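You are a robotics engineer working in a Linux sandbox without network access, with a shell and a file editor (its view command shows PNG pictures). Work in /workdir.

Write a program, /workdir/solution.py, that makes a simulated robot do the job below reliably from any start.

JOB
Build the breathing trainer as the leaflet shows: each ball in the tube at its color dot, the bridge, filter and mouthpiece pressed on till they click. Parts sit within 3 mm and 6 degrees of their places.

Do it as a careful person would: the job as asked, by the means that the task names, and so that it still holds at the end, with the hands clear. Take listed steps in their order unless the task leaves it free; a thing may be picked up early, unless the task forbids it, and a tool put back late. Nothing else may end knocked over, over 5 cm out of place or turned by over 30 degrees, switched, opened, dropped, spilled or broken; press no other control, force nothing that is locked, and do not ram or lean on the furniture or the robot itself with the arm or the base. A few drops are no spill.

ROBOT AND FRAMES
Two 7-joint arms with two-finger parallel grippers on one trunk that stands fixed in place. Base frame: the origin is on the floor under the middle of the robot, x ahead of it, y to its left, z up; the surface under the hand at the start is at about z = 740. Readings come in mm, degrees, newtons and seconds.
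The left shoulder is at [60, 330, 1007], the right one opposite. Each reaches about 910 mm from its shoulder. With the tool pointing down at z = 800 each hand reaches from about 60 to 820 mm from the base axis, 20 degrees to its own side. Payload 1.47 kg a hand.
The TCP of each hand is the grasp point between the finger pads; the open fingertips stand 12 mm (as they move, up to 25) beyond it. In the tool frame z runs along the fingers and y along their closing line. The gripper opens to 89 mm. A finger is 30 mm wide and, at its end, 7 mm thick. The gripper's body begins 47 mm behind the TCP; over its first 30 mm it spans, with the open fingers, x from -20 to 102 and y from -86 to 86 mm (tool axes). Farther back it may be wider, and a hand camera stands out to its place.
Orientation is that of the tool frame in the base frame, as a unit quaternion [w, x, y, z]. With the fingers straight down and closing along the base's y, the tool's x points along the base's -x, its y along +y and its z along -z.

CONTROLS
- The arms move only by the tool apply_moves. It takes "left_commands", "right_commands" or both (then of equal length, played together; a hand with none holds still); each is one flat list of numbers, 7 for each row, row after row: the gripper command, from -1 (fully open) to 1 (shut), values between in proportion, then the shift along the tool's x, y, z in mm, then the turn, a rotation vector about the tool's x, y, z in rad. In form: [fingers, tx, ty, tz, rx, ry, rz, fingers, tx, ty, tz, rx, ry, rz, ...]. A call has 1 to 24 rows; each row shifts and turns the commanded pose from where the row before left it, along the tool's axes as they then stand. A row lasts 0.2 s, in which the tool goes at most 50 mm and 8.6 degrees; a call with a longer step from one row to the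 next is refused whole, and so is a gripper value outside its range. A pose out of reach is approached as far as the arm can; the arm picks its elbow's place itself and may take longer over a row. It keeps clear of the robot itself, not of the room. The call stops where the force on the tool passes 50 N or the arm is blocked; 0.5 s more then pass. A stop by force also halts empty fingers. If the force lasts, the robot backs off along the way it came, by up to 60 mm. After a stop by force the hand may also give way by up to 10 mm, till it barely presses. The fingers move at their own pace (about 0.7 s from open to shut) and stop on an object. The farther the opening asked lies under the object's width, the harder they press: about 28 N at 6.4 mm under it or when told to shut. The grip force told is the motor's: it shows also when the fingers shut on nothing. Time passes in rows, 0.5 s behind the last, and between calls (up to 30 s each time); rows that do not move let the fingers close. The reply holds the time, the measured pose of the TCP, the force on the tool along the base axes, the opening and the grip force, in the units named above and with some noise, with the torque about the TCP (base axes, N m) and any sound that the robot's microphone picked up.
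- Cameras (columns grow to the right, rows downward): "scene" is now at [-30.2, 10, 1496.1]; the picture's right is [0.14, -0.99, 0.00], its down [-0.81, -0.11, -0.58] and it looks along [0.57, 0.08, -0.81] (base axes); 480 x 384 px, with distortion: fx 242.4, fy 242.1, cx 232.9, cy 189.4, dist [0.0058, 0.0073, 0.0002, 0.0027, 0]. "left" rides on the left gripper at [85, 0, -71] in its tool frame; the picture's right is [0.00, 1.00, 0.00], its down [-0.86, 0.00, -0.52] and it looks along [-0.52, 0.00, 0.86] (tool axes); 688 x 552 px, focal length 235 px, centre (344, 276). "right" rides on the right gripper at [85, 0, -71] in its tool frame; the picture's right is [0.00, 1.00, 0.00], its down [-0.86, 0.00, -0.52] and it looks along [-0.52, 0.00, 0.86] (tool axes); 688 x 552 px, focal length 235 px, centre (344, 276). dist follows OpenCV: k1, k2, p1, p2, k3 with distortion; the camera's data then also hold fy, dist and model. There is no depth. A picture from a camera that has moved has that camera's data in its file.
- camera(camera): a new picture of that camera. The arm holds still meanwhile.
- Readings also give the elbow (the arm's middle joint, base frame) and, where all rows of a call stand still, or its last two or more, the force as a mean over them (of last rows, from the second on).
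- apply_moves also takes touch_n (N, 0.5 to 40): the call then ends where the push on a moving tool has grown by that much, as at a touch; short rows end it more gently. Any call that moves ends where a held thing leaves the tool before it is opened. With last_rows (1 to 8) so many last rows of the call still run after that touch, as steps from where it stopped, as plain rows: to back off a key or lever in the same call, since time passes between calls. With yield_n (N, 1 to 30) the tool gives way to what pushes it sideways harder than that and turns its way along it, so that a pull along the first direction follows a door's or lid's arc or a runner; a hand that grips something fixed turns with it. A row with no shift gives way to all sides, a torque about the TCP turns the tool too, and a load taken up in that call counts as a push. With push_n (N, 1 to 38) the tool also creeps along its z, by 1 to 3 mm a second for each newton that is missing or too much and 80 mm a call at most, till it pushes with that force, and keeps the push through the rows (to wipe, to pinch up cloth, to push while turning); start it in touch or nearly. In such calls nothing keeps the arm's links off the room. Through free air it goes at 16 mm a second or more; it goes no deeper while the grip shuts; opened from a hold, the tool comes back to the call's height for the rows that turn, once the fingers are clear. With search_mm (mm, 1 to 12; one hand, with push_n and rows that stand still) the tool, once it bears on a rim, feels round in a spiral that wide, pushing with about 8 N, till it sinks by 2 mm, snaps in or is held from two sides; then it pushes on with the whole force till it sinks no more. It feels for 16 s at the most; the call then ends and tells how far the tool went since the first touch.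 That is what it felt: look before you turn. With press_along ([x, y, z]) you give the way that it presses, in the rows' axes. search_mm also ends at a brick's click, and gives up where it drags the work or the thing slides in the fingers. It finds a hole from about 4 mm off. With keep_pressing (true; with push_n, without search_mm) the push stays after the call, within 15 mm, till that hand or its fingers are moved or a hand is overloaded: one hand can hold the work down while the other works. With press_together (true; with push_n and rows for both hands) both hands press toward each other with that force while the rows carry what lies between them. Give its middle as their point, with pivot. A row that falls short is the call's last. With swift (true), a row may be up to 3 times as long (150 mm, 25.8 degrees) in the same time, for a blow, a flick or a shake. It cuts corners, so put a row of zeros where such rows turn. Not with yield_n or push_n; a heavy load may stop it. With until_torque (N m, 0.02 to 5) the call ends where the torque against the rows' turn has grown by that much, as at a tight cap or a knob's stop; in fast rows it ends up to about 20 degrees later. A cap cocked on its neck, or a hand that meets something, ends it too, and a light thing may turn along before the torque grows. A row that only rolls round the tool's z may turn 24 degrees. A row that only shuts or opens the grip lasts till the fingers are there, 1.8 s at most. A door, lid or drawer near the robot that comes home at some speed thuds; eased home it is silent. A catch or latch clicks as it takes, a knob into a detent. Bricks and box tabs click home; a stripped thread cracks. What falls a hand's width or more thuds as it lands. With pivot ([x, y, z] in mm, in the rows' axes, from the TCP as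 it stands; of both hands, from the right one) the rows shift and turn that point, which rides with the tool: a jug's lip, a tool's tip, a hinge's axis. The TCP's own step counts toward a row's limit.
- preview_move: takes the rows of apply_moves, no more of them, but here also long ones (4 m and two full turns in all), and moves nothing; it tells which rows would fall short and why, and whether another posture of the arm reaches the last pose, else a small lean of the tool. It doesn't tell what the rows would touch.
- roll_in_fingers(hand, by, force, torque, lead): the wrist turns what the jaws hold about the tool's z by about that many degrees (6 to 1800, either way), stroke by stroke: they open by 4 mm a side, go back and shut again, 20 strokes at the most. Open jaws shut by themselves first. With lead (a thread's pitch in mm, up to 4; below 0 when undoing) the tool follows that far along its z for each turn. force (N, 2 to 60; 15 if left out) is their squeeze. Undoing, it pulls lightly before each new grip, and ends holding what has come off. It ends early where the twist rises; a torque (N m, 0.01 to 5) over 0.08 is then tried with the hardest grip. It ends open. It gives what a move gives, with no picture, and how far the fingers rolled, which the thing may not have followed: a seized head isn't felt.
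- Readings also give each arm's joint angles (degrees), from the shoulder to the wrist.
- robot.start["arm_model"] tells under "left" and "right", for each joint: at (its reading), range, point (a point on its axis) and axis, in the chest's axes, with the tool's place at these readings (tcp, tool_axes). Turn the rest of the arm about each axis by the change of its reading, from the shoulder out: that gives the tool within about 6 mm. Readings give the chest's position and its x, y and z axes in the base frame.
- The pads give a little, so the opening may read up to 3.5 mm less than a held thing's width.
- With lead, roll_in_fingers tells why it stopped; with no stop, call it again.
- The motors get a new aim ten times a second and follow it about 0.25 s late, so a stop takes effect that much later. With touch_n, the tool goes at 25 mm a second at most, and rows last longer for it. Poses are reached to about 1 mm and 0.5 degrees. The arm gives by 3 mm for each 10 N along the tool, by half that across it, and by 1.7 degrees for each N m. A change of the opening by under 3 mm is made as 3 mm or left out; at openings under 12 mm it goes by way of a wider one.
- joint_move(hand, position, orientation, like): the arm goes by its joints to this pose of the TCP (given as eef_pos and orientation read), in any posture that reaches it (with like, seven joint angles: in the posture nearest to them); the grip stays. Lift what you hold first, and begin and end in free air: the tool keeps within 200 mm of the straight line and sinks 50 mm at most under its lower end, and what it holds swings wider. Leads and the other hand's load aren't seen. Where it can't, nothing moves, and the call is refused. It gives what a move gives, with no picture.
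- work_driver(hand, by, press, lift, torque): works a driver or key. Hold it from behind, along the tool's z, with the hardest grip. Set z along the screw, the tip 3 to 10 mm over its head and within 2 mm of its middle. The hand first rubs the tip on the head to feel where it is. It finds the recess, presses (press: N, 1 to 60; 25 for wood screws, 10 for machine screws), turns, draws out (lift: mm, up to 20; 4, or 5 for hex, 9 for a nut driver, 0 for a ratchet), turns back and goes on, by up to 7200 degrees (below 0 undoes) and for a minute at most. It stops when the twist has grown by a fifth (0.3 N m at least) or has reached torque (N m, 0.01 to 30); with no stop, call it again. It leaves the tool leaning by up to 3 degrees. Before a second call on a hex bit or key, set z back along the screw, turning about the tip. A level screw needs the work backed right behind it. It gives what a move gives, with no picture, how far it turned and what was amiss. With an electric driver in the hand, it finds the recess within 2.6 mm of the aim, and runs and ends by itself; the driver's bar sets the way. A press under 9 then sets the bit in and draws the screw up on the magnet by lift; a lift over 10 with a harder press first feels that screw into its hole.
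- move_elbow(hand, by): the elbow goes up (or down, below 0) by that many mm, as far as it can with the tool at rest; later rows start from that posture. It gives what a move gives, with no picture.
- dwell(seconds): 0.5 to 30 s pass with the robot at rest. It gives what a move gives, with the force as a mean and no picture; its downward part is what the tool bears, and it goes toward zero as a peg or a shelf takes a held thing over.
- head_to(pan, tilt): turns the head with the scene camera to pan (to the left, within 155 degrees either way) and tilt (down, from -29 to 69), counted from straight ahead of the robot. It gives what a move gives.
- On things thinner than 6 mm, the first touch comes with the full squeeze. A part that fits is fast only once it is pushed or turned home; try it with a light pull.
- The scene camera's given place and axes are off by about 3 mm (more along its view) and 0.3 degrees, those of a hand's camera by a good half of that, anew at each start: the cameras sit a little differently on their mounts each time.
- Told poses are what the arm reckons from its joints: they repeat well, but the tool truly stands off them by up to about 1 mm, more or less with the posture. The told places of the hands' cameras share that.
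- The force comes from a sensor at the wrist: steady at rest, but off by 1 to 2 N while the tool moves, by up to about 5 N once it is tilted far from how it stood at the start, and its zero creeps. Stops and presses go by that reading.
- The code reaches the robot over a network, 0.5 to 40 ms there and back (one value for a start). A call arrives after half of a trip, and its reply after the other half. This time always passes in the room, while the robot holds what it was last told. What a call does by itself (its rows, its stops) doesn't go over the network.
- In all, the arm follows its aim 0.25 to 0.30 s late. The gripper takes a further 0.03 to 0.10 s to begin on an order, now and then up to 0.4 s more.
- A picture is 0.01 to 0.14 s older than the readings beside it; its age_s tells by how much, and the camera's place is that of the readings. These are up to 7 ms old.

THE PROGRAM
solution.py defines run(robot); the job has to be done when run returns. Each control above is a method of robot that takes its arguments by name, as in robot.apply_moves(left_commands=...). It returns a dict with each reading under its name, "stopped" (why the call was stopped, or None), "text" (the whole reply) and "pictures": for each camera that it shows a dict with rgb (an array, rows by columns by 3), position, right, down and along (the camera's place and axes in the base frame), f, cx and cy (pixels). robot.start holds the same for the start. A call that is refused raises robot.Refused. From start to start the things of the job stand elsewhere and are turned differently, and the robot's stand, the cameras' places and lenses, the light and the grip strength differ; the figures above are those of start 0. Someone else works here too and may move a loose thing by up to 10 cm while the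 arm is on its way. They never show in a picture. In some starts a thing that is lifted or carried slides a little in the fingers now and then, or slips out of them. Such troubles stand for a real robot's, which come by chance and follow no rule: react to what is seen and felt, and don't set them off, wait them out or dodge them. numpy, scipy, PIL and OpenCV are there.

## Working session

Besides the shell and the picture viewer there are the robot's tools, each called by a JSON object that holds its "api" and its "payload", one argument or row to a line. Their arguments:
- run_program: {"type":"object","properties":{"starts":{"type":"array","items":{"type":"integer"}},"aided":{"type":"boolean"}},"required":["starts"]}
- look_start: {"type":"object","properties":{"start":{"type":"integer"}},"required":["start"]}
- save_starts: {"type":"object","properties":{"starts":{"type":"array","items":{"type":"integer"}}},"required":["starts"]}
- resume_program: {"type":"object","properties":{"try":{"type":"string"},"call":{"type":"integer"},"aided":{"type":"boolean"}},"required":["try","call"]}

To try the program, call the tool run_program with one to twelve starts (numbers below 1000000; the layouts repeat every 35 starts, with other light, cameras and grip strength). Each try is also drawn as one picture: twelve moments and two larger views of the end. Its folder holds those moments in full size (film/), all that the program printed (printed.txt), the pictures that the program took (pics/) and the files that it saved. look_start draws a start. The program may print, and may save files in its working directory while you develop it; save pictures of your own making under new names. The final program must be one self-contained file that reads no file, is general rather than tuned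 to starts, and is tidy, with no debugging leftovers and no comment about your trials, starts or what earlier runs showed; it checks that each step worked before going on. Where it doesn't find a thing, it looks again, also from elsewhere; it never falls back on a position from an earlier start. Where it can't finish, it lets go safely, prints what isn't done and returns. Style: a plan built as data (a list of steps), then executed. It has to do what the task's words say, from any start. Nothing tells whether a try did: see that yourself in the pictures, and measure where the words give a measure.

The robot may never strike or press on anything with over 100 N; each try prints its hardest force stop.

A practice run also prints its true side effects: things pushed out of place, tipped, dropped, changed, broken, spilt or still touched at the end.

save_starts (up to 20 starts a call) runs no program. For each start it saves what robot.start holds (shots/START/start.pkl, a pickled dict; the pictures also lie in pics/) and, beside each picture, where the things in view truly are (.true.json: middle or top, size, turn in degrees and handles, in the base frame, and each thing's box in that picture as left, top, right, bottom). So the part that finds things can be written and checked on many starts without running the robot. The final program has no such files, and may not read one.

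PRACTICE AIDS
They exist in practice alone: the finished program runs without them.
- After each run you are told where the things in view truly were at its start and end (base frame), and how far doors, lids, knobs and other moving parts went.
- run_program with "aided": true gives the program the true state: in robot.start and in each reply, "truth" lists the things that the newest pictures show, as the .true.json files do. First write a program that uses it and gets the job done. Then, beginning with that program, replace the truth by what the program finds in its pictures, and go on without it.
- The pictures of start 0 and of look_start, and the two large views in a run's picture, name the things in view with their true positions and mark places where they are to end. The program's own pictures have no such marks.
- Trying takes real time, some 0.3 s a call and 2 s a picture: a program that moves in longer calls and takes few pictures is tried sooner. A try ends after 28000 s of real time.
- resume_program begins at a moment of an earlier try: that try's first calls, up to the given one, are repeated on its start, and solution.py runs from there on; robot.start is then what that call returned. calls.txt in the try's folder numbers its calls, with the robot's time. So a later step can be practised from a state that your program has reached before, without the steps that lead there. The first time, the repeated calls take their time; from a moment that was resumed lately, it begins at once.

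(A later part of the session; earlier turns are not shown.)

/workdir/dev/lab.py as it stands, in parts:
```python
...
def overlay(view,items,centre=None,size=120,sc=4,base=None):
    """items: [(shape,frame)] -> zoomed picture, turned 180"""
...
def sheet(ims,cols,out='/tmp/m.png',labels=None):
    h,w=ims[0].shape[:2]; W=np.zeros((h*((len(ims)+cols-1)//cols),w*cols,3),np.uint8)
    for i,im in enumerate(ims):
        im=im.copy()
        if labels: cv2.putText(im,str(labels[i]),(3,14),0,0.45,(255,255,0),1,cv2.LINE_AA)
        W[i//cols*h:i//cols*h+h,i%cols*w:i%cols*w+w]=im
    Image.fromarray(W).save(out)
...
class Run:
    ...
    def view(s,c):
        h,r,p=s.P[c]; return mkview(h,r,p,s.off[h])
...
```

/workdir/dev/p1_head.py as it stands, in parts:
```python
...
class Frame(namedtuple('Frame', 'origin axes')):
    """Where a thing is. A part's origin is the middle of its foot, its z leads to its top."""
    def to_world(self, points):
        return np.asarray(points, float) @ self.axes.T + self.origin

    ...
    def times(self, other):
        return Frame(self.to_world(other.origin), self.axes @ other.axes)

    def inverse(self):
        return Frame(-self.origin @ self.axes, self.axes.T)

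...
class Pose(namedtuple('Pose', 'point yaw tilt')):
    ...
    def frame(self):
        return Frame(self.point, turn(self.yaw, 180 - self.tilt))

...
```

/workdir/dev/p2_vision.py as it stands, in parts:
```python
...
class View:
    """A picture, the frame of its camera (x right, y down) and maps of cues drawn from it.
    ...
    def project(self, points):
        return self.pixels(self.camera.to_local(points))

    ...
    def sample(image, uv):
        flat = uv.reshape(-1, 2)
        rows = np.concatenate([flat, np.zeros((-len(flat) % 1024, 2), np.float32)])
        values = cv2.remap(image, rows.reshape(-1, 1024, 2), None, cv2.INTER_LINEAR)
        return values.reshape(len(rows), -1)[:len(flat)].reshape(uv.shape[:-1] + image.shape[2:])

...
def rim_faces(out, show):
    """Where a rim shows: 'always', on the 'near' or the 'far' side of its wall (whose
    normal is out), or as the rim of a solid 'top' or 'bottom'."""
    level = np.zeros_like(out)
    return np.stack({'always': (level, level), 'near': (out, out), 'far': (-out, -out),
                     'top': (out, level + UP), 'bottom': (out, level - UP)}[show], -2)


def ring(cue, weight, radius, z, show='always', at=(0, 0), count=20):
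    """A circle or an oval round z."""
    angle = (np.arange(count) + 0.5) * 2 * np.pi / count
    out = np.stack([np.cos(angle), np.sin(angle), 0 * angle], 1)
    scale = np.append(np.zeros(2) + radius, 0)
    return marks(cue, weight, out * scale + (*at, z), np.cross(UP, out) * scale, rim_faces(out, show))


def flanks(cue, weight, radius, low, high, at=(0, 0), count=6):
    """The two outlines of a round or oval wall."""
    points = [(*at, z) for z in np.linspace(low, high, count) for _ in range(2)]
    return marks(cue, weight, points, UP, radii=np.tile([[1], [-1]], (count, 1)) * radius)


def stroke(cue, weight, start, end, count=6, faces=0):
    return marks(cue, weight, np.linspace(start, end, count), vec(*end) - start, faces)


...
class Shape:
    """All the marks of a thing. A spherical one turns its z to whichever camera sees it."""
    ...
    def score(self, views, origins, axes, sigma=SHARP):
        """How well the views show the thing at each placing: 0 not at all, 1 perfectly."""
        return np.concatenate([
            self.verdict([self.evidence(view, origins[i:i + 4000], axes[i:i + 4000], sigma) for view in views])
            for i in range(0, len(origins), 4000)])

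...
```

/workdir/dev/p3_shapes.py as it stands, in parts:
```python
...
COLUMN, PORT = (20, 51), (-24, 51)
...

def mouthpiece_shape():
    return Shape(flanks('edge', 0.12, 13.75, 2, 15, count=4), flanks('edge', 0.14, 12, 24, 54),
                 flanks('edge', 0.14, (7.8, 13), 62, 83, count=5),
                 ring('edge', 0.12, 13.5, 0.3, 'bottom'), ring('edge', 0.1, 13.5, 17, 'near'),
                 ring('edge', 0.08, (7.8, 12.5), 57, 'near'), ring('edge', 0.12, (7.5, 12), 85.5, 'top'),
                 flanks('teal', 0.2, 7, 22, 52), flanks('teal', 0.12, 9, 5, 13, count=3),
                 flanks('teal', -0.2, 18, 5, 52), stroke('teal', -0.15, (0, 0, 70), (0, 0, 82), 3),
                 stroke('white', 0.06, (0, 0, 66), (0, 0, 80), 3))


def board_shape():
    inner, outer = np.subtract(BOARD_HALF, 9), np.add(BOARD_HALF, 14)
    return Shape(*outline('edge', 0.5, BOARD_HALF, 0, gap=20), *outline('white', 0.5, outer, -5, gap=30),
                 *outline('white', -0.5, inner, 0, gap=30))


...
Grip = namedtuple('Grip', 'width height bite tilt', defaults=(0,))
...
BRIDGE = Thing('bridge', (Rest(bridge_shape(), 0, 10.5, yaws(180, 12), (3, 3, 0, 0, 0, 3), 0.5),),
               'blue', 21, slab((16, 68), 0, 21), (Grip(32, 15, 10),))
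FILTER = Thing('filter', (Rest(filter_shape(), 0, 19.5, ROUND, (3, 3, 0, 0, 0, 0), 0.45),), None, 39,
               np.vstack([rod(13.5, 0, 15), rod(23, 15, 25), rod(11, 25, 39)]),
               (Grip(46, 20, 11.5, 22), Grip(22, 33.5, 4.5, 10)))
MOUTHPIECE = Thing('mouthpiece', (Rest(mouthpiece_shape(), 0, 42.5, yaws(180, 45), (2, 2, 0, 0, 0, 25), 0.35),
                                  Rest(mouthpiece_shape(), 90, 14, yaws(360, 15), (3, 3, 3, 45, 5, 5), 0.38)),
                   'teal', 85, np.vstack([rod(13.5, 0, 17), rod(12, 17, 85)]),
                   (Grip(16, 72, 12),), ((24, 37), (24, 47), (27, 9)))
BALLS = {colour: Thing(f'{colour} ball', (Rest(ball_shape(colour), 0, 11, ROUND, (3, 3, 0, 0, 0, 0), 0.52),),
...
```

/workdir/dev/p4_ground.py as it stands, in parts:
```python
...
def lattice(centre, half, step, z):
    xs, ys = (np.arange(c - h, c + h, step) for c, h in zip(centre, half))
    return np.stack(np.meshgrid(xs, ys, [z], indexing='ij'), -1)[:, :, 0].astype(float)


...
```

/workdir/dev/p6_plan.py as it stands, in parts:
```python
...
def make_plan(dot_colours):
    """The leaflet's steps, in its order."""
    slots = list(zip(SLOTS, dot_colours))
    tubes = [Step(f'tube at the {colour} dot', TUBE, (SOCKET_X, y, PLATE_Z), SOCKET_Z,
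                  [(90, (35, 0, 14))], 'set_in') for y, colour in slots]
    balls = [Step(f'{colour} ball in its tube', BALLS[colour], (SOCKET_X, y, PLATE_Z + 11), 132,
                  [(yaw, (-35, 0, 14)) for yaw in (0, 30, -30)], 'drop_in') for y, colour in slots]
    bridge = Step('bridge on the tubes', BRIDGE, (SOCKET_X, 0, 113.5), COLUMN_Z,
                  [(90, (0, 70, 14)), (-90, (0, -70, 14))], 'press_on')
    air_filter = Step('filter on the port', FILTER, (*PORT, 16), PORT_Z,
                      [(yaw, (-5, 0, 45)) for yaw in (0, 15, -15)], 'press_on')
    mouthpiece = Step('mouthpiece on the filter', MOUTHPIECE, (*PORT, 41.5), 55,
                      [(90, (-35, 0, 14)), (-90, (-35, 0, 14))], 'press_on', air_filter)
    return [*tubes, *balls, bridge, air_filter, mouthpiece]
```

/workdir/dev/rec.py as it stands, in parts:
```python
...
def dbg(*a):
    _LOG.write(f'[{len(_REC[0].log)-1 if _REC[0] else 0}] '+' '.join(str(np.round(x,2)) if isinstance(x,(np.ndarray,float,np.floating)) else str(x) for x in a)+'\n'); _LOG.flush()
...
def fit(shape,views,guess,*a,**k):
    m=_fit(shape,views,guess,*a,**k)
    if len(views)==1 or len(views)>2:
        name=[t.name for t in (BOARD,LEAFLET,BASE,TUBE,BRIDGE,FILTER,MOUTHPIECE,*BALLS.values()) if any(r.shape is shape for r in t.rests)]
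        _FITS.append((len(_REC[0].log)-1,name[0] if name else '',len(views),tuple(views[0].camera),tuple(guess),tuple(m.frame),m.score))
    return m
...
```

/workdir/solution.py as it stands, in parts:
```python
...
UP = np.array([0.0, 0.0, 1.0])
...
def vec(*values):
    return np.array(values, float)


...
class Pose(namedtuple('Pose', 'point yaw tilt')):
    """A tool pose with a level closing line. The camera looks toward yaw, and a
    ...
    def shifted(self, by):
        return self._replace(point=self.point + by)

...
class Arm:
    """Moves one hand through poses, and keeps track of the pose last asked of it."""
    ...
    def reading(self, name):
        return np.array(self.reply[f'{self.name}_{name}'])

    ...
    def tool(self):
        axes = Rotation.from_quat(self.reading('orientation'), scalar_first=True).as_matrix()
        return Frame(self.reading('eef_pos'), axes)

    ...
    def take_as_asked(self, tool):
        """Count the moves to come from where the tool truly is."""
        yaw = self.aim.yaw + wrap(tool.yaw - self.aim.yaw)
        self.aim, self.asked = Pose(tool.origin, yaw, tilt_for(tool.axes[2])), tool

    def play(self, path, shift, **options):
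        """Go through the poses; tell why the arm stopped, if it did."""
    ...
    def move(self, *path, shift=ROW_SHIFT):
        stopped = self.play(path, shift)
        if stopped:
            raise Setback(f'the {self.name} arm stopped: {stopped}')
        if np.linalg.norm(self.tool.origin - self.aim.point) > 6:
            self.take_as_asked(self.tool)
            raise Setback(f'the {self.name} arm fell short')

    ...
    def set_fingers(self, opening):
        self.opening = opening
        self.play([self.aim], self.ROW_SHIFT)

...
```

View /tmp/m.png

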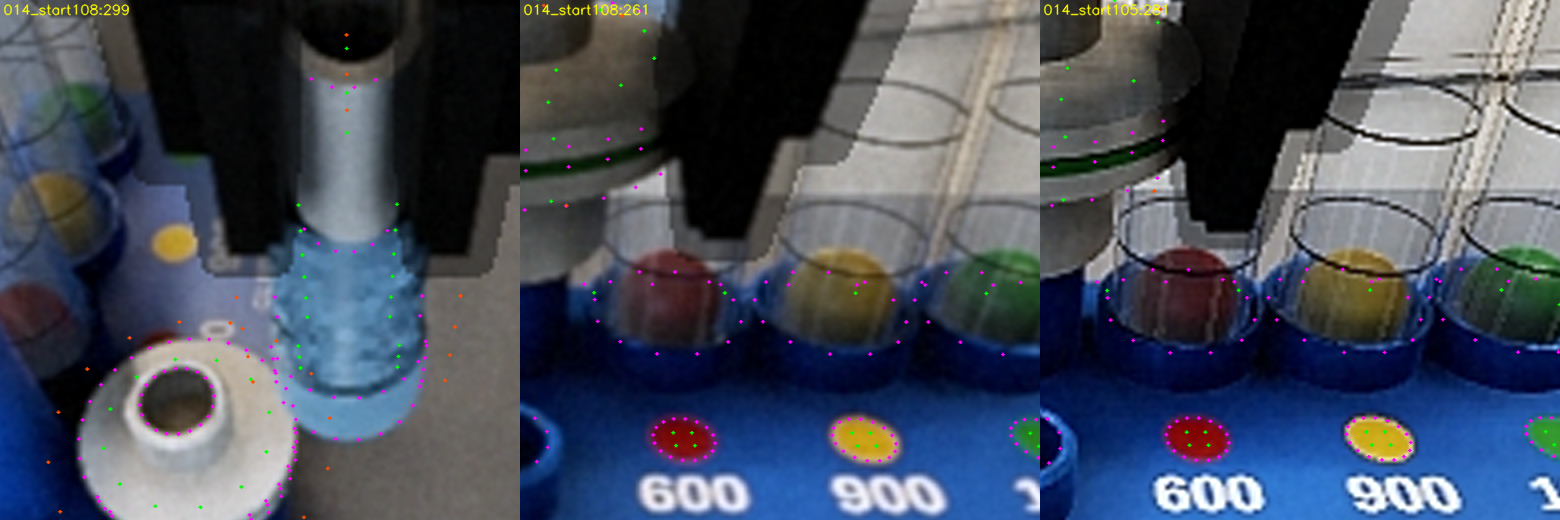

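```bash
cd /workdir && cat > dev/exp.sh <<'E'
#!/bin/bash
# exp.sh file : solution.py = parts + file (which defines run) + recorder
cd /workdir; cat dev/p[0-9]_*.py $1 dev/rec.py > solution.py
E
chmod +x dev/exp.sh; cat > /tmp/e1.py <<'E'

def run(robot):
    arm=Arm(robot,'right'); arm.opening=0; arm.aim=Pose(arm.tool.origin,-90,0); arm.take_as_asked(arm.tool)
    zero=vec(-0.1,0.3,-0.1)
    force=arm.reading('force')-zero
    for i in range(26):
        goal = arm.aim.shifted(vec(*(force / (6,6,2))[:2], -1.5))
        if arm.play([goal] * 3, 5): break
        force = arm.reading('force') - zero
        dbg('press', arm.tool.origin, arm.aim.point, force, arm.reading('moment'), arm.width, arm.sounds)
        if arm.sounds or force[2]>40: break
    robot.camera(camera='right')
    arm.play([arm.aim.shifted(force/(6,6,2))],5)
    arm.set_fingers(26); arm.move(arm.aim.shifted(40*UP)); robot.camera(camera='right')
E
dev/exp.sh /tmp/e1.py
```

```text
(no output)
```

{"api": "resume_program", "payload": {
  "try": "runs/014_start108",
  "call": 303
}}

```text
start 108: the program ran to its end; ended at 402 s after 20 calls; force stops 0; side effects: none; picture: runs/015_start108/film.png
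truly, at the start (base frame, mm): air tube middle [529.0, 156.0, 801.0], turned -138.0 degrees; float ball middle [336.0, -169.0, 760.0], turned -144.0 degrees; air tube middle [470.0, 240.0, 801.0], turned -90.0 degrees; float ball middle [365.0, 255.0, 760.0], turned -81.0 degrees; air tube middle [425.0, 170.0, 801.0], turned -90.0 degrees; float ball middle [310.0, -16.0, 760.0], turned -87.0 degrees; top bridge middle [355.0, 40.0, 759.0], turned -90.0 degrees; air filter middle [455.0, -120.0, 768.0], turned -90.0 degrees; hose mouthpiece middle [510.0, -190.0, 791.0], turned -90.0 degrees; trainer base middle [458.0, 20.0, 809.0], turned -90.0 degrees; trainer kit board middle [440.0, 20.0, 750.0], turned -90.0 degrees; breathing trainer leaflet middle [806.0, -2.0, 873.0], turned -75.0 degrees; day cup middle [510.0, -374.0, 755.0], turned -90.0 degrees; day cup middle [580.0, -353.0, 755.0], turned -90.0 degrees; timer battery middle [660.0, -367.0, 769.0], turned -90.0 degrees
truly, at the end (base frame, mm): air tube middle [475.0, 35.0, 817.0], turned -122.0 degrees; float ball middle [476.0, 35.0, 776.0], turned -110.0 degrees; air tube middle [477.0, -33.0, 817.0], turned -73.0 degrees; float ball middle [477.0, 0.0, 776.0], turned -170.0 degrees; air tube middle [476.0, 1.0, 817.0], turned -59.0 degrees; float ball middle [478.0, -33.0, 776.0], turned -86.0 degrees; top bridge middle [476.0, 18.0, 873.0], turned -89.0 degrees; air filter middle [431.0, 68.0, 785.0], turned -89.0 degrees; hose mouthpiece middle [431.0, 68.0, 834.0], turned -85.0 degrees; trainer base middle [456.0, 18.0, 809.0], turned -89.0 degrees; trainer kit board middle [440.0, 20.0, 750.0], turned -90.0 degrees; breathing trainer leaflet middle [806.0, -2.0, 873.0], turned -75.0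 degrees
```

```bash
cd /workdir && cat runs/015_start108/dbg.txt | cut -c1-170
```

```text
[1] press [432.3  71.  884.6] [432.35  71.03 883.1 ] [-0.2 -0.3  2.7] [-0.12  0.01  0.  ] 16.8 
[2] press [432.3  71.1 884.5] [432.32  70.98 881.6 ] [-0.4 -0.9  4.4] [-0.12  0.06  0.  ] 16.8 
[3] press [432.4  71.  884.2] [432.25  70.83 880.1 ] [-0.9 -0.6  6.6] [-0.11  0.1   0.  ] 16.8 
[4] press [432.3  71.1 883.5] [432.1   70.73 878.6 ] [-1.6 -0.8  8.2] [-0.15  0.08  0.  ] 16.8 
[5] press [432.   70.9 881.4] [431.83  70.6  877.1 ] [ 0.  -0.3  6.3] [-0.06  0.04  0.  ] 16.8 
[6] press [432.3  71.  881.4] [431.83  70.55 875.6 ] [-1.2 -0.5  8.4] [-0.17  0.13 -0.01] 16.8 
[7] press [432.1  71.1 881.1] [431.63  70.47 874.1 ] [-1.4 -1.2 11. ] [-0.21  0.08 -0.01] 16.8 
[8] press [432.3  71.1 880.8] [431.4   70.27 872.6 ] [-1.1 -1.7 12.7] [-0.25  0.2   0.  ] 16.8 
[9] press [432.4  71.3 880.5] [431.22  69.98 871.1 ] [-1.8 -2.4 14.5] [-0.27  0.19 -0.01] 16.8 
[10] press [432.5  71.1 880.4] [430.92  69.58 869.6 ] [-2.  -1.8 16.2] [-0.26  0.22 -0.01] 16.8 
[11] press [432.3  71.3 879.9] [430.58  69.28 868.1 ] [-1.8 -2.  18.4] [-0.32  0.2  -0.01] 16.8 
[12] press [432.3  71.2 879.6] [430.28  68.95 866.6 ] [-2.1 -1.6 20. ] [-0.29  0.19 -0.01] 16.8 
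[13] press [432.3  71.2 879.4] [429.93  68.68 865.1 ] [-2.5 -1.7 21.6] [-0.34  0.21 -0.01] 16.8 
[14] press [432.   71.3 879.1] [429.52  68.4  863.6 ] [-1.8 -1.9 23. ] [-0.35  0.18 -0.01] 16.8 
[15] press [432.   71.4 875.4] [429.22  68.08 862.1 ] [-0.6 -0.3 19.6] [-0.23  0.08 -0.01] 16.8 heard: snap
[20] wall 45.07 cpu 0.62
```

View /workdir/runs/015_start108/film.png

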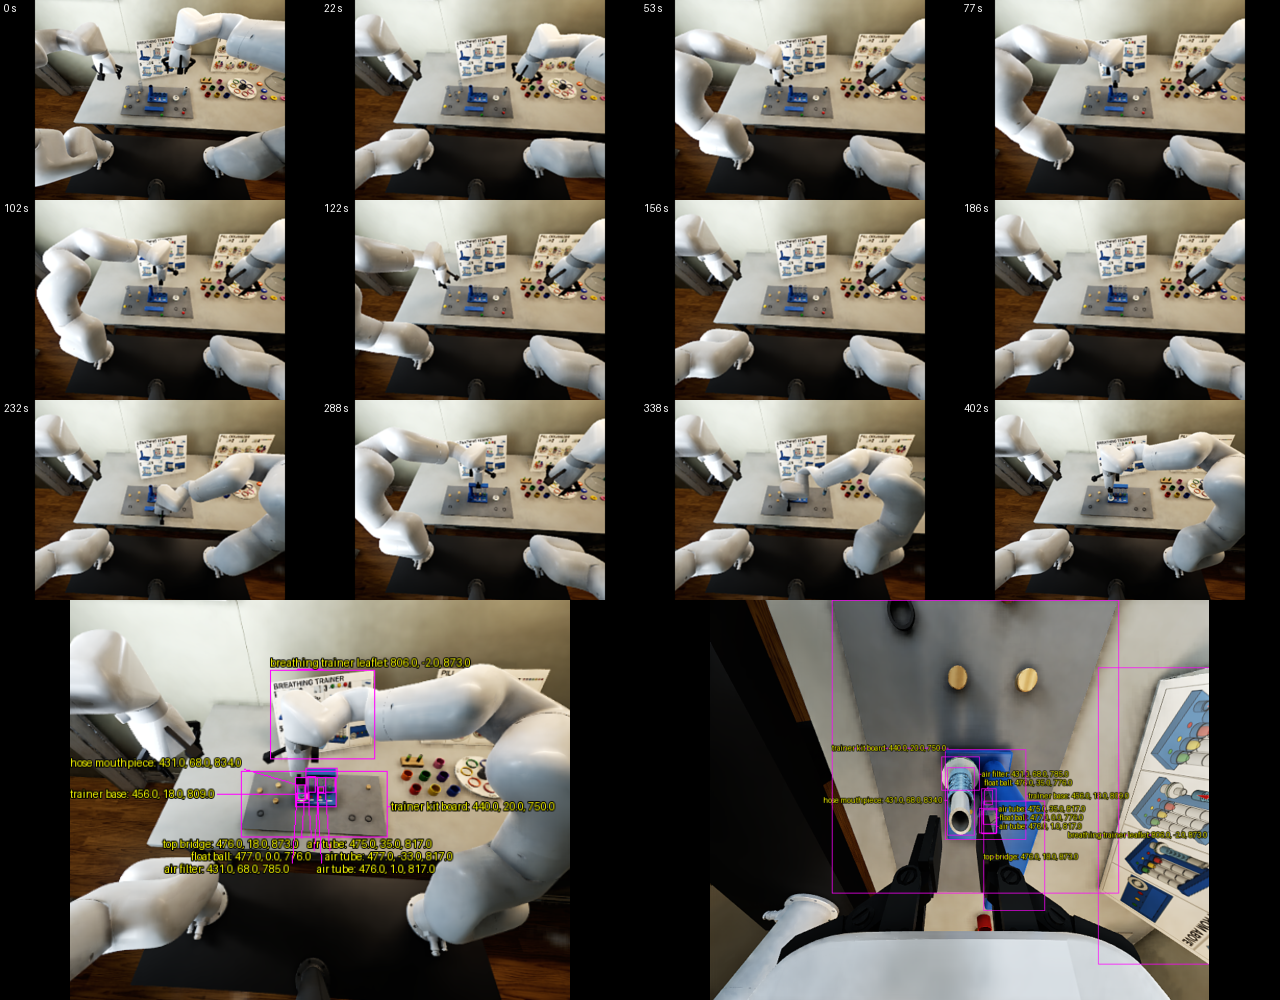

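```bash
cd /workdir; cat > /tmp/a.py <<'E'
from lab import *
R=Run('014_start108'); ims=[]
for c in (285,299,374,388):
    v=R.view(c); f=[Frame(*x[5]) for x in R.fits if x[0]==c and x[1]=='mouthpiece'][0]
    ims.append(overlay(v,[(MOUTHPIECE.shape,f)],centre=v.project(f.to_world((0,0,74))),size=76,sc=5))
    g=lattice(f.to_world((0,0,85)),(19,19),0.1,f.to_world((0,0,85))[2])
    g=f.to_world(lattice((0,0),(19,19),0.1,85))
    ims.append(np.ascontiguousarray(View.sample(v.rgb,v.project(g)).clip(0,255).astype(np.uint8)[::-1,::-1]))
sheet(ims[::2]+ims[1::2],4)
E
dev/py /tmp/a.py
```

```text
(no output)
```

View /tmp/m.png

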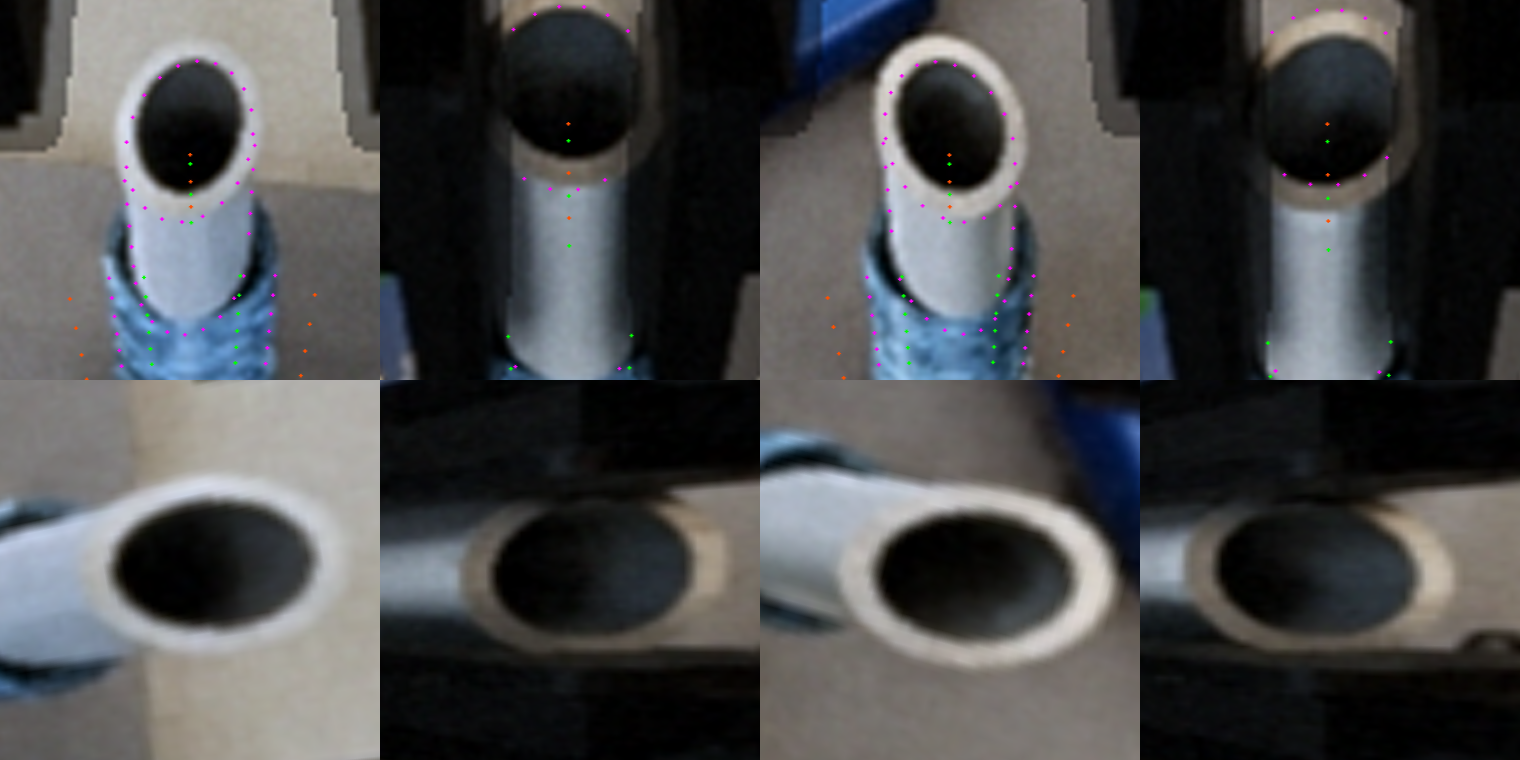

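```bash
cd /workdir && cat > /tmp/a.py <<'E'
from lab import *
from scipy.optimize import minimize
def ms(ao=13.2,bo=8.5,ai=9.9,bi=6.3,zt=85,rc=13.75,rh=12,zh=57,zc=17):
    return Shape(flanks('edge', 0.12, rc, 2, 15, count=4), flanks('edge', 0.14, rh, 24, 54),
                 flanks('edge', 0.12, (bo, ao), 62, 83, count=5),
                 ring('edge', 0.12, rc-0.25, 0.3, 'bottom'), ring('edge', 0.1, rc-0.25, zc, 'near'),
                 ring('edge', 0.06, (bo, ao), zh, 'near'), ring('edge', 0.12, (bo, ao), zt, 'top'),
                 ring('edge', 0.16, (bi, ai), zt, 'face',count=24),
                 flanks('teal', 0.2, 7, 22, 52), flanks('teal', 0.12, 9, 5, 13, count=3),
                 flanks('teal', -0.2, 18, 5, 52), stroke('teal', -0.15, (0, 0, 70), (0, 0, 82), 3),
                 stroke('white', 0.06, (0, 0, 66), (0, 0, 80), 3))
import lab
def rim_faces(out, show):
    level = np.zeros_like(out)
    return np.stack({'always': (level, level), 'near': (out, out), 'far': (-out, -out),'face':(level+UP,level+UP),
                     'top': (out, level + UP), 'bottom': (out, level - UP)}[show], -2)
lab.rim_faces=rim_faces
D=[]
for k,cs in (('014_start108',(285,374)),('014_start105',(337,342,347,436)),('011_start73',(253,300,347))):
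    R=Run(k)
    for c in cs:
        f=[Frame(*x[5]) for x in R.fits if x[0]==c and x[1]=='mouthpiece'][0]; D.append([k[-3:]+f':{c}',R.view(c),f])
P=dict(ao=13.2,bo=8.5,ai=9.9,bi=6.3,zt=85,rc=13.75,rh=12,zh=57,zc=17)
for it in range(3):
    sh=ms(**P); out=[]
    for d in D:
        m=fit(sh,[d[1]],d[2],(2,2,0,0,0,25),pivot=(0,0,42)); d[2]=m.frame; out.append((d[0],np.round(m.frame.origin[:2],1).tolist(),round(m.frame.yaw,1),round(m.score,2)))
    print(out)
    for k in P:
        vals=P[k]+np.linspace(-1,1,11)*(1.5 if k[0]=='z' else 0.8)
        sc=[np.mean([ms(**{**P,k:x}).score([v],f.origin[None],f.axes[None])[0] for _,v,f in D]) for x in vals]
        P[k]=round(vals[np.argmax(sc)],2)
    print(P)
sheet([overlay(v,[(ms(**P),f)],size=120,sc=3) for _,v,f in D[:4]],4)
E
dev/py /tmp/a.py
```

```text
[('108:285', [509.6, -189.5], 0.2, 0.46), ('108:374', [340.7, -5.5], 63.7, 0.53), ('105:337', [391.8, -23.5], -60.9, 0.5), ('105:342', [391.4, -23.7], -58.0, 0.44), ('105:347', [391.6, -23.6], -53.3, 0.49), ('105:436', [388.4, -38.7], 36.7, 0.41), ('t73:253', [510.7, -190.2], -1.1, 0.47), ('t73:300', [331.1, -9.3], -114.5, 0.51), ('t73:347', [333.5, -10.3], 56.8, 0.48)]
{'ao': np.float64(13.84), 'bo': np.float64(8.5), 'ai': np.float64(10.22), 'bi': np.float64(6.46), 'zt': np.float64(85.3), 'rc': np.float64(14.07), 'rh': np.float64(12.48), 'zh': np.float64(58.5), 'zc': np.float64(16.1)}
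[('108:285', [509.6, -189.4], 0.8, 0.49), ('108:374', [340.8, -5.4], 62.9, 0.57), ('105:337', [391.7, -23.6], -56.0, 0.55), ('105:342', [391.3, -23.7], -57.5, 0.48), ('105:347', [391.5, -23.7], -55.4, 0.54), ('105:436', [388.8, -38.9], 32.2, 0.42), ('t73:253', [510.7, -190.1], 0.5, 0.49), ('t73:300', [331.1, -9.6], -119.0, 0.54), ('t73:347', [333.5, -10.4], 56.4, 0.52)]
{'ao': np.float64(13.68), 'bo': np.float64(8.5), 'ai': np.float64(10.22), 'bi': np.float64(6.62), 'zt': np.float64(85.3), 'rc': np.float64(14.07), 'rh': np.float64(12.48), 'zh': np.float64(59.1), 'zc': np.float64(15.8)}
[('108:285', [509.5, -189.4], 0.2, 0.48), ('108:374', [340.7, -5.4], 62.2, 0.57), ('105:337', [391.8, -23.7], -56.0, 0.56), ('105:342', [391.3, -23.7], -57.4, 0.48), ('105:347', [391.5, -23.7], -56.0, 0.55), ('105:436', [388.9, -39.0], 31.9, 0.42), ('t73:253', [510.7, -190.1], 0.4, 0.49), ('t73:300', [331.1, -9.7], -118.8, 0.54), ('t73:347', [333.4, -10.4], 56.3, 0.51)]
{'ao': np.float64(13.84), 'bo': np.float64(8.5), 'ai': np.float64(10.22), 'bi': np.float64(6.62), 'zt': np.float64(85.3), 'rc': np.float64(14.07), 'rh': np.float64(12.64), 'zh': np.float64(59.4), 'zc': np.float64(15.8)}
```

View /tmp/m.png

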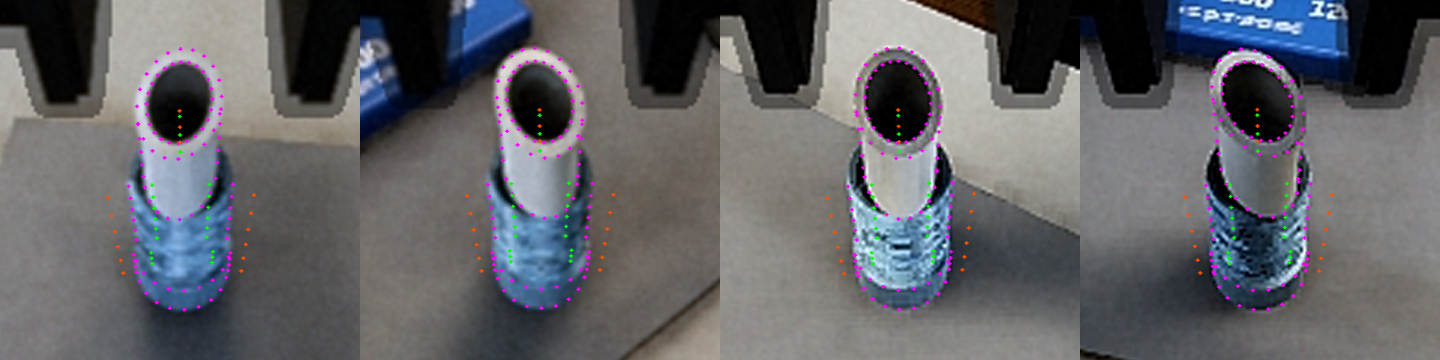

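```bash
cd /workdir && python - <<'E'
p='dev/p3_shapes.py'; s=open(p).read()
a=s.index("def mouthpiece_shape():"); b=s.index("def board_shape():")
s=s[:a]+'''def mouthpiece_shape():
    tip = (8.5, 13.6)
    return Shape(flanks('edge', 0.12, 14, 2, 15, count=4), flanks('edge', 0.14, 12.3, 24, 54),
                 flanks('edge', 0.12, tip, 62, 83, count=5),
                 ring('edge', 0.12, 13.7, 0.3, 'bottom'), ring('edge', 0.1, 13.7, 16.3, 'near'),
                 ring('edge', 0.06, tip, 58.5, 'near'), ring('edge', 0.12, tip, 85.2, 'top'),
                 ring('edge', 0.16, (6.55, 10.2), 85.2, 'hole', count=24),
                 flanks('teal', 0.2, 7, 22, 52), flanks('teal', 0.12, 9, 5, 13, count=3),
                 flanks('teal', -0.2, 18, 5, 52), stroke('teal', -0.15, (0, 0, 70), (0, 0, 82), 3),
                 stroke('white', 0.06, (0, 0, 66), (0, 0, 80), 3))


'''+s[b:]
s=s.replace("(Grip(16, 72, 12),)","(Grip(17, 72, 12),)")
open(p,'w').write(s)
p='dev/p2_vision.py'; s=open(p).read()
s=s.replace('''normal is out), or as the rim of a solid 'top' or 'bottom'."""''','''normal is out), as the rim of a solid 'top' or 'bottom', or as that of a 'hole' in the top."""''')
s=s.replace("""'bottom': (out, level - UP)}[show], -2)""","""'bottom': (out, level - UP),
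                     'hole': (level + UP, level + UP)}[show], -2)""")
open(p,'w').write(s)
p='dev/p6_plan.py'; s=open(p).read()
s=s.replace("(*PORT, 41.5), 55,","(*PORT, 42.5), 55,")
open(p,'w').write(s)
E
cat > /tmp/a.py <<'E'
from lab import *
ims=[]
for k,cs in (('014_start108',(247,261)),('014_start105',(266,277,281))):
    R=Run(k)
    for c in cs:
        v=R.view(c); f=[Frame(*x[5]) for x in R.fits if x[0]==c and x[1]=='filter'][0]
        ims.append(overlay(v,[(FILTER.shape,f)],centre=v.project(f.to_world((0,0,20))),size=130,sc=4))
sheet(ims,3)
E
dev/py /tmp/a.py; grep -h thread runs/014*/dbg.txt | awk '$1!="" {print}' | grep -E "^\[([0-9]|[0-9][0-9]|1[0-9][0-9]|2[0-4][0-9])\]" | cut -c1-110
```

```text
[48] thread [0. 0. 0.] True short 0.87 off [-0.23  0.16] F [-0.1 -0.2  0.2] 
[78] thread [0. 0. 0.] True short -0.27 off [0.19 0.21] F [ 0.1 -0.1  0.4] 
[108] thread [0. 0. 0.] True short 0.49 off [0.42 0.01] F [0.1 0.1 0.4] 
[242] thread [0. 0. 0.] True short 4.9 off [1.18 0.57] F [0.  1.1 0.3] 
[244] thread [0.  1.3 0. ] True short 2.0 off [-0.02  1.17] F [1.1 1.2 0.5] 
[48] thread [0. 0. 0.] True short 0.82 off [ 0.09 -0.15] F [ 0.3 -0.1  0.2] 
[77] thread [0. 0. 0.] True short 0.41 off [0.75 0.08] F [0.  0.  0.3] 
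[107] thread [0. 0. 0.] True short 0.54 off [ 0.26 -0.09] F [-0.2 -0.2  1. ] 
[213] thread [0. 0. 0.] True short 8.92 off [ 0.06 -0.85] F [-0.2 -0.1  0.2] 
[215] thread [0.  1.3 0. ] True short 4.72 off [0.36 2.05] F [-0.1  0.3  0.8] 
[217] thread [-1.13  0.65  0.  ] True short 6.32 off [-1.04  1.15] F [0.  2.4 1.4] 
[219] thread [-1.13 -0.65  0.  ] True short 8.62 off [-1.64 -2.15] F [0.3 0.  0.8] 
[221] thread [-0.  -1.3  0. ] True short 7.72 off [-0.14  0.25] F [-0.4  2.   1.4] 
[223] thread [ 1.13 -0.65  0.  ] True short 8.72 off [ 1.66 -1.75] F [0.  0.2 1.1] 
[225] thread [1.13 0.65 0.  ] True short 5.82 off [1.06 1.15] F [-0.4  1.   1.4] 
[227] thread [0.  2.6 0. ] True short 1.72 off [0.06 3.05] F [-0.5  1.7  1. ] 
```

View /tmp/m.png

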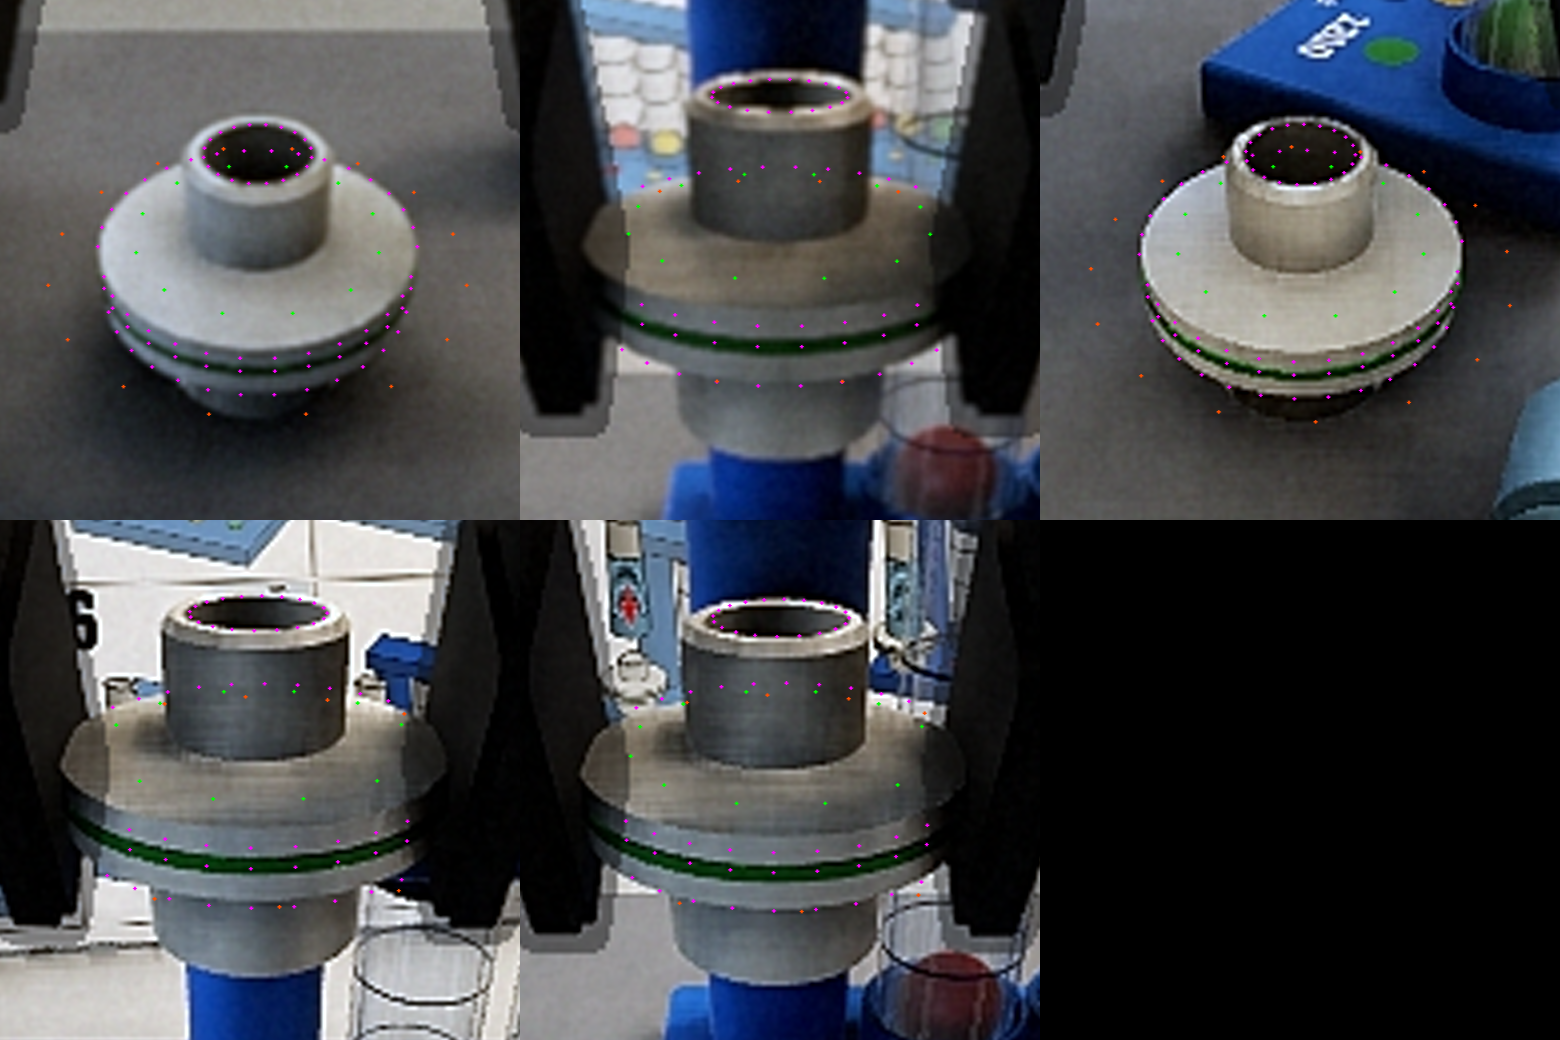

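```bash
cd /workdir && python - <<'E'
p='dev/p2_vision.py'; s=open(p).read()
a=s.index("def rim_faces"); b=s.index("def ring(")
s=s[:a]+'''def rim_faces(out, show):
    """The two faces by which a rim shows; out is the normal of its wall."""
    level = np.zeros_like(out)
    return np.stack({'always': (level, level),
                     'near': (out, out),
                     'far': (-out, -out),
                     'top': (out, level + UP),
                     'bottom': (out, level - UP),
                     'hole': (level + UP, level + UP),
                     'overhung': (out - 0.9 * UP, out - 0.9 * UP)}[show], -2)


'''+s[b:]
open(p,'w').write(s)
E
cat > /tmp/a.py <<'E'
from lab import *
def fs(rd=23.2,zt=24.6,zb=15.6,zg1=21,zg0=19,rg=23.2,rh=7.5,rn=10.6,zn=39,zn0=25,rs=13.5,zs=0):
    return Shape(ring('edge', 0.22, rd, zt, 'far', count=32), ring('edge', 0.12, rd, zt, 'near', count=32),
                 ring('edge', 0.1, rg, zg1, 'near', count=32), ring('edge', 0.1, rg, zg0, 'near', count=32),
                 ring('edge', 0.08, rd, zb, 'near', count=32), ring('edge', 0.2, rh, zn),
                 flanks('edge', 0.06, rn, 28, 36,count=4), ring('edge', 0.12, rn, zn0, 'near'), ring('edge',0.25,rs,zs,'overhung'),
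                 ring('white', 0.25, 18, 25, count=12), ring('white', -0.15, 31, 20, count=16))
D=[]
for k,cs in (('014_start108',(247,257,261,295,299)),('014_start105',(266,277,281,357,361))):
    R=Run(k)
    for c in cs:
        F=[x for x in R.fits if x[0]==c and x[1]=='filter'][0]; f=Frame(*F[5])
        if c in(257,277): g0=R.tool(c).inverse().times(Frame(*F[4]))
        if c in(257,261,277,281): f=R.tool(c).times(g0)
        D.append([k[-3:]+f':{c}',R.view(c),f,f,c in(257,261,277,281)])
P=dict(rd=23.2,zt=24.6,zb=15.6,zg1=21,zg0=19,rg=23.2,rh=7.5,rn=10.6,zn=39,zn0=25,rs=13.5,zs=0)
for it in range(4):
    sh=fs(**P); out=[]
    for d in D:
        m=fit(sh,[d[1]],d[3],(1.5,1,0.3,0.3,1.2,0) if d[4] else (2,2,0,0,0,0),pivot=(0,0,20)); d[2]=m.frame; out.append(f'{d[0]} {m.frame.origin-d[3].origin} {m.frame.lean:.1f} {m.score:.2f}')
    if it in(0,3): print('\n'.join(out))
    for k in P:
        if k in('zn',): continue
        vals=P[k]+np.linspace(-1,1,11)*(0.8 if k[0]=='z' else 0.5)
        sc=[np.mean([fs(**{**P,k:x}).score([v],f.origin[None],f.axes[None])[0] for _,v,f,*_ in D]) for x in vals]
        P[k]=round(float(vals[np.argmax(sc)]),2)
    print(P)
ims=[overlay(D[i][1],[(fs(**P),D[i][2])],size=130,sc=3) for i in (0,2,7,4)]
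for k,pat in (('014_start108','bridge'),('014_start105','bridge')):
    R=Run(k)
    for l in open(R.dir+'/dbg.txt'):
        if ('in hand bridge' in l or 'hover bridge' in l): print(l.strip()[:150]); c=int(l[1:l.index(']')]); last=c
        if 'hover bridge' in l: hov=c
    for c in (hov,last):
        v=R.view(c); f=[Frame(*x[5]) for x in R.fits if x[0]==c and x[1]=='bridge'][0]
        ims.append(overlay(v,[(BRIDGE.shape,f)],size=260,sc=1.5))
sheet(ims,4)
E
dev/py /tmp/a.py
```

```text
108:247 [ 0.01 -0.03  0.  ] 0.0 0.60
108:257 [0.02 0.09 0.45] 0.3 0.44
108:261 [0.05 0.11 0.43] 0.0 0.40
108:295 [-0.02 -0.01  0.  ] 0.0 0.69
108:299 [0.02 0.09 0.  ] 0.0 0.68
105:266 [ 0.14 -0.15  0.  ] 0.0 0.53
105:277 [-0.92 -0.02 -0.07] 0.8 0.49
105:281 [-0.65 -0.03 -0.12] 0.0 0.41
105:357 [ 0.05 -0.4   0.  ] 0.0 0.65
105:361 [ 0.17 -0.11  0.  ] 0.0 0.64
{'rd': 23.2, 'zt': 24.28, 'zb': 16.08, 'zg1': 21.0, 'zg0': 19.0, 'rg': 23.1, 'rh': 7.6, 'rn': 10.4, 'zn': 39, 'zn0': 25.8, 'rs': 13.5, 'zs': 0.0}
{'rd': 23.2, 'zt': 24.12, 'zb': 16.08, 'zg1': 20.84, 'zg0': 19.0, 'rg': 23.0, 'rh': 7.6, 'rn': 10.3, 'zn': 39, 'zn0': 26.12, 'rs': 13.5, 'zs': 0.0}
{'rd': 23.2, 'zt': 24.12, 'zb': 16.08, 'zg1': 20.84, 'zg0': 19.0, 'rg': 23.0, 'rh': 7.6, 'rn': 10.4, 'zn': 39, 'zn0': 26.12, 'rs': 13.5, 'zs': 0.0}
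108:247 [ 0.06 -0.    0.  ] 0.0 0.65
108:257 [0.02 0.09 0.46] 0.0 0.50
108:261 [0.03 0.09 0.44] 0.0 0.46
108:295 [ 0.1  -0.02  0.  ] 0.0 0.69
108:299 [0.02 0.05 0.  ] 0.0 0.68
105:266 [ 0.01 -0.    0.  ] 0.0 0.59
105:277 [-0.87 -0.11 -0.04] 0.6 0.56
105:281 [-0.77 -0.04 -0.16] 0.2 0.49
105:357 [ 0.04 -0.15  0.  ] 0.0 0.67
105:361 [ 0.19 -0.07  0.  ] 0.0 0.66
{'rd': 23.2, 'zt': 24.12, 'zb': 16.08, 'zg1': 20.84, 'zg0': 19.0, 'rg': 23.0, 'rh': 7.6, 'rn': 10.4, 'zn': 39, 'zn0': 26.12, 'rs': 13.5, 'zs': 0.0}
[199] hover bridge [355.39  40.15 759.5 ] -0.18 0.0 shift 1.53 score 0.7
[209] in hand bridge foot off [ 3.72 -0.13 -0.09] turn [-0.03 -0.96 -0.  ] score 0.59 0.55 w 31.9
[200] hover bridge [396.84  76.64 759.5 ] -8.15 0.0 shift 18.74 score 0.39
[228] hover bridge [391.32  36.88 759.5 ] -8.66 0.0 shift 0.92 score 0.73
[238] in hand bridge foot off [ 0.62  0.15 -0.13] turn [-0.05  0.43 -0.  ] score 0.48 0.51 w 32.0
```

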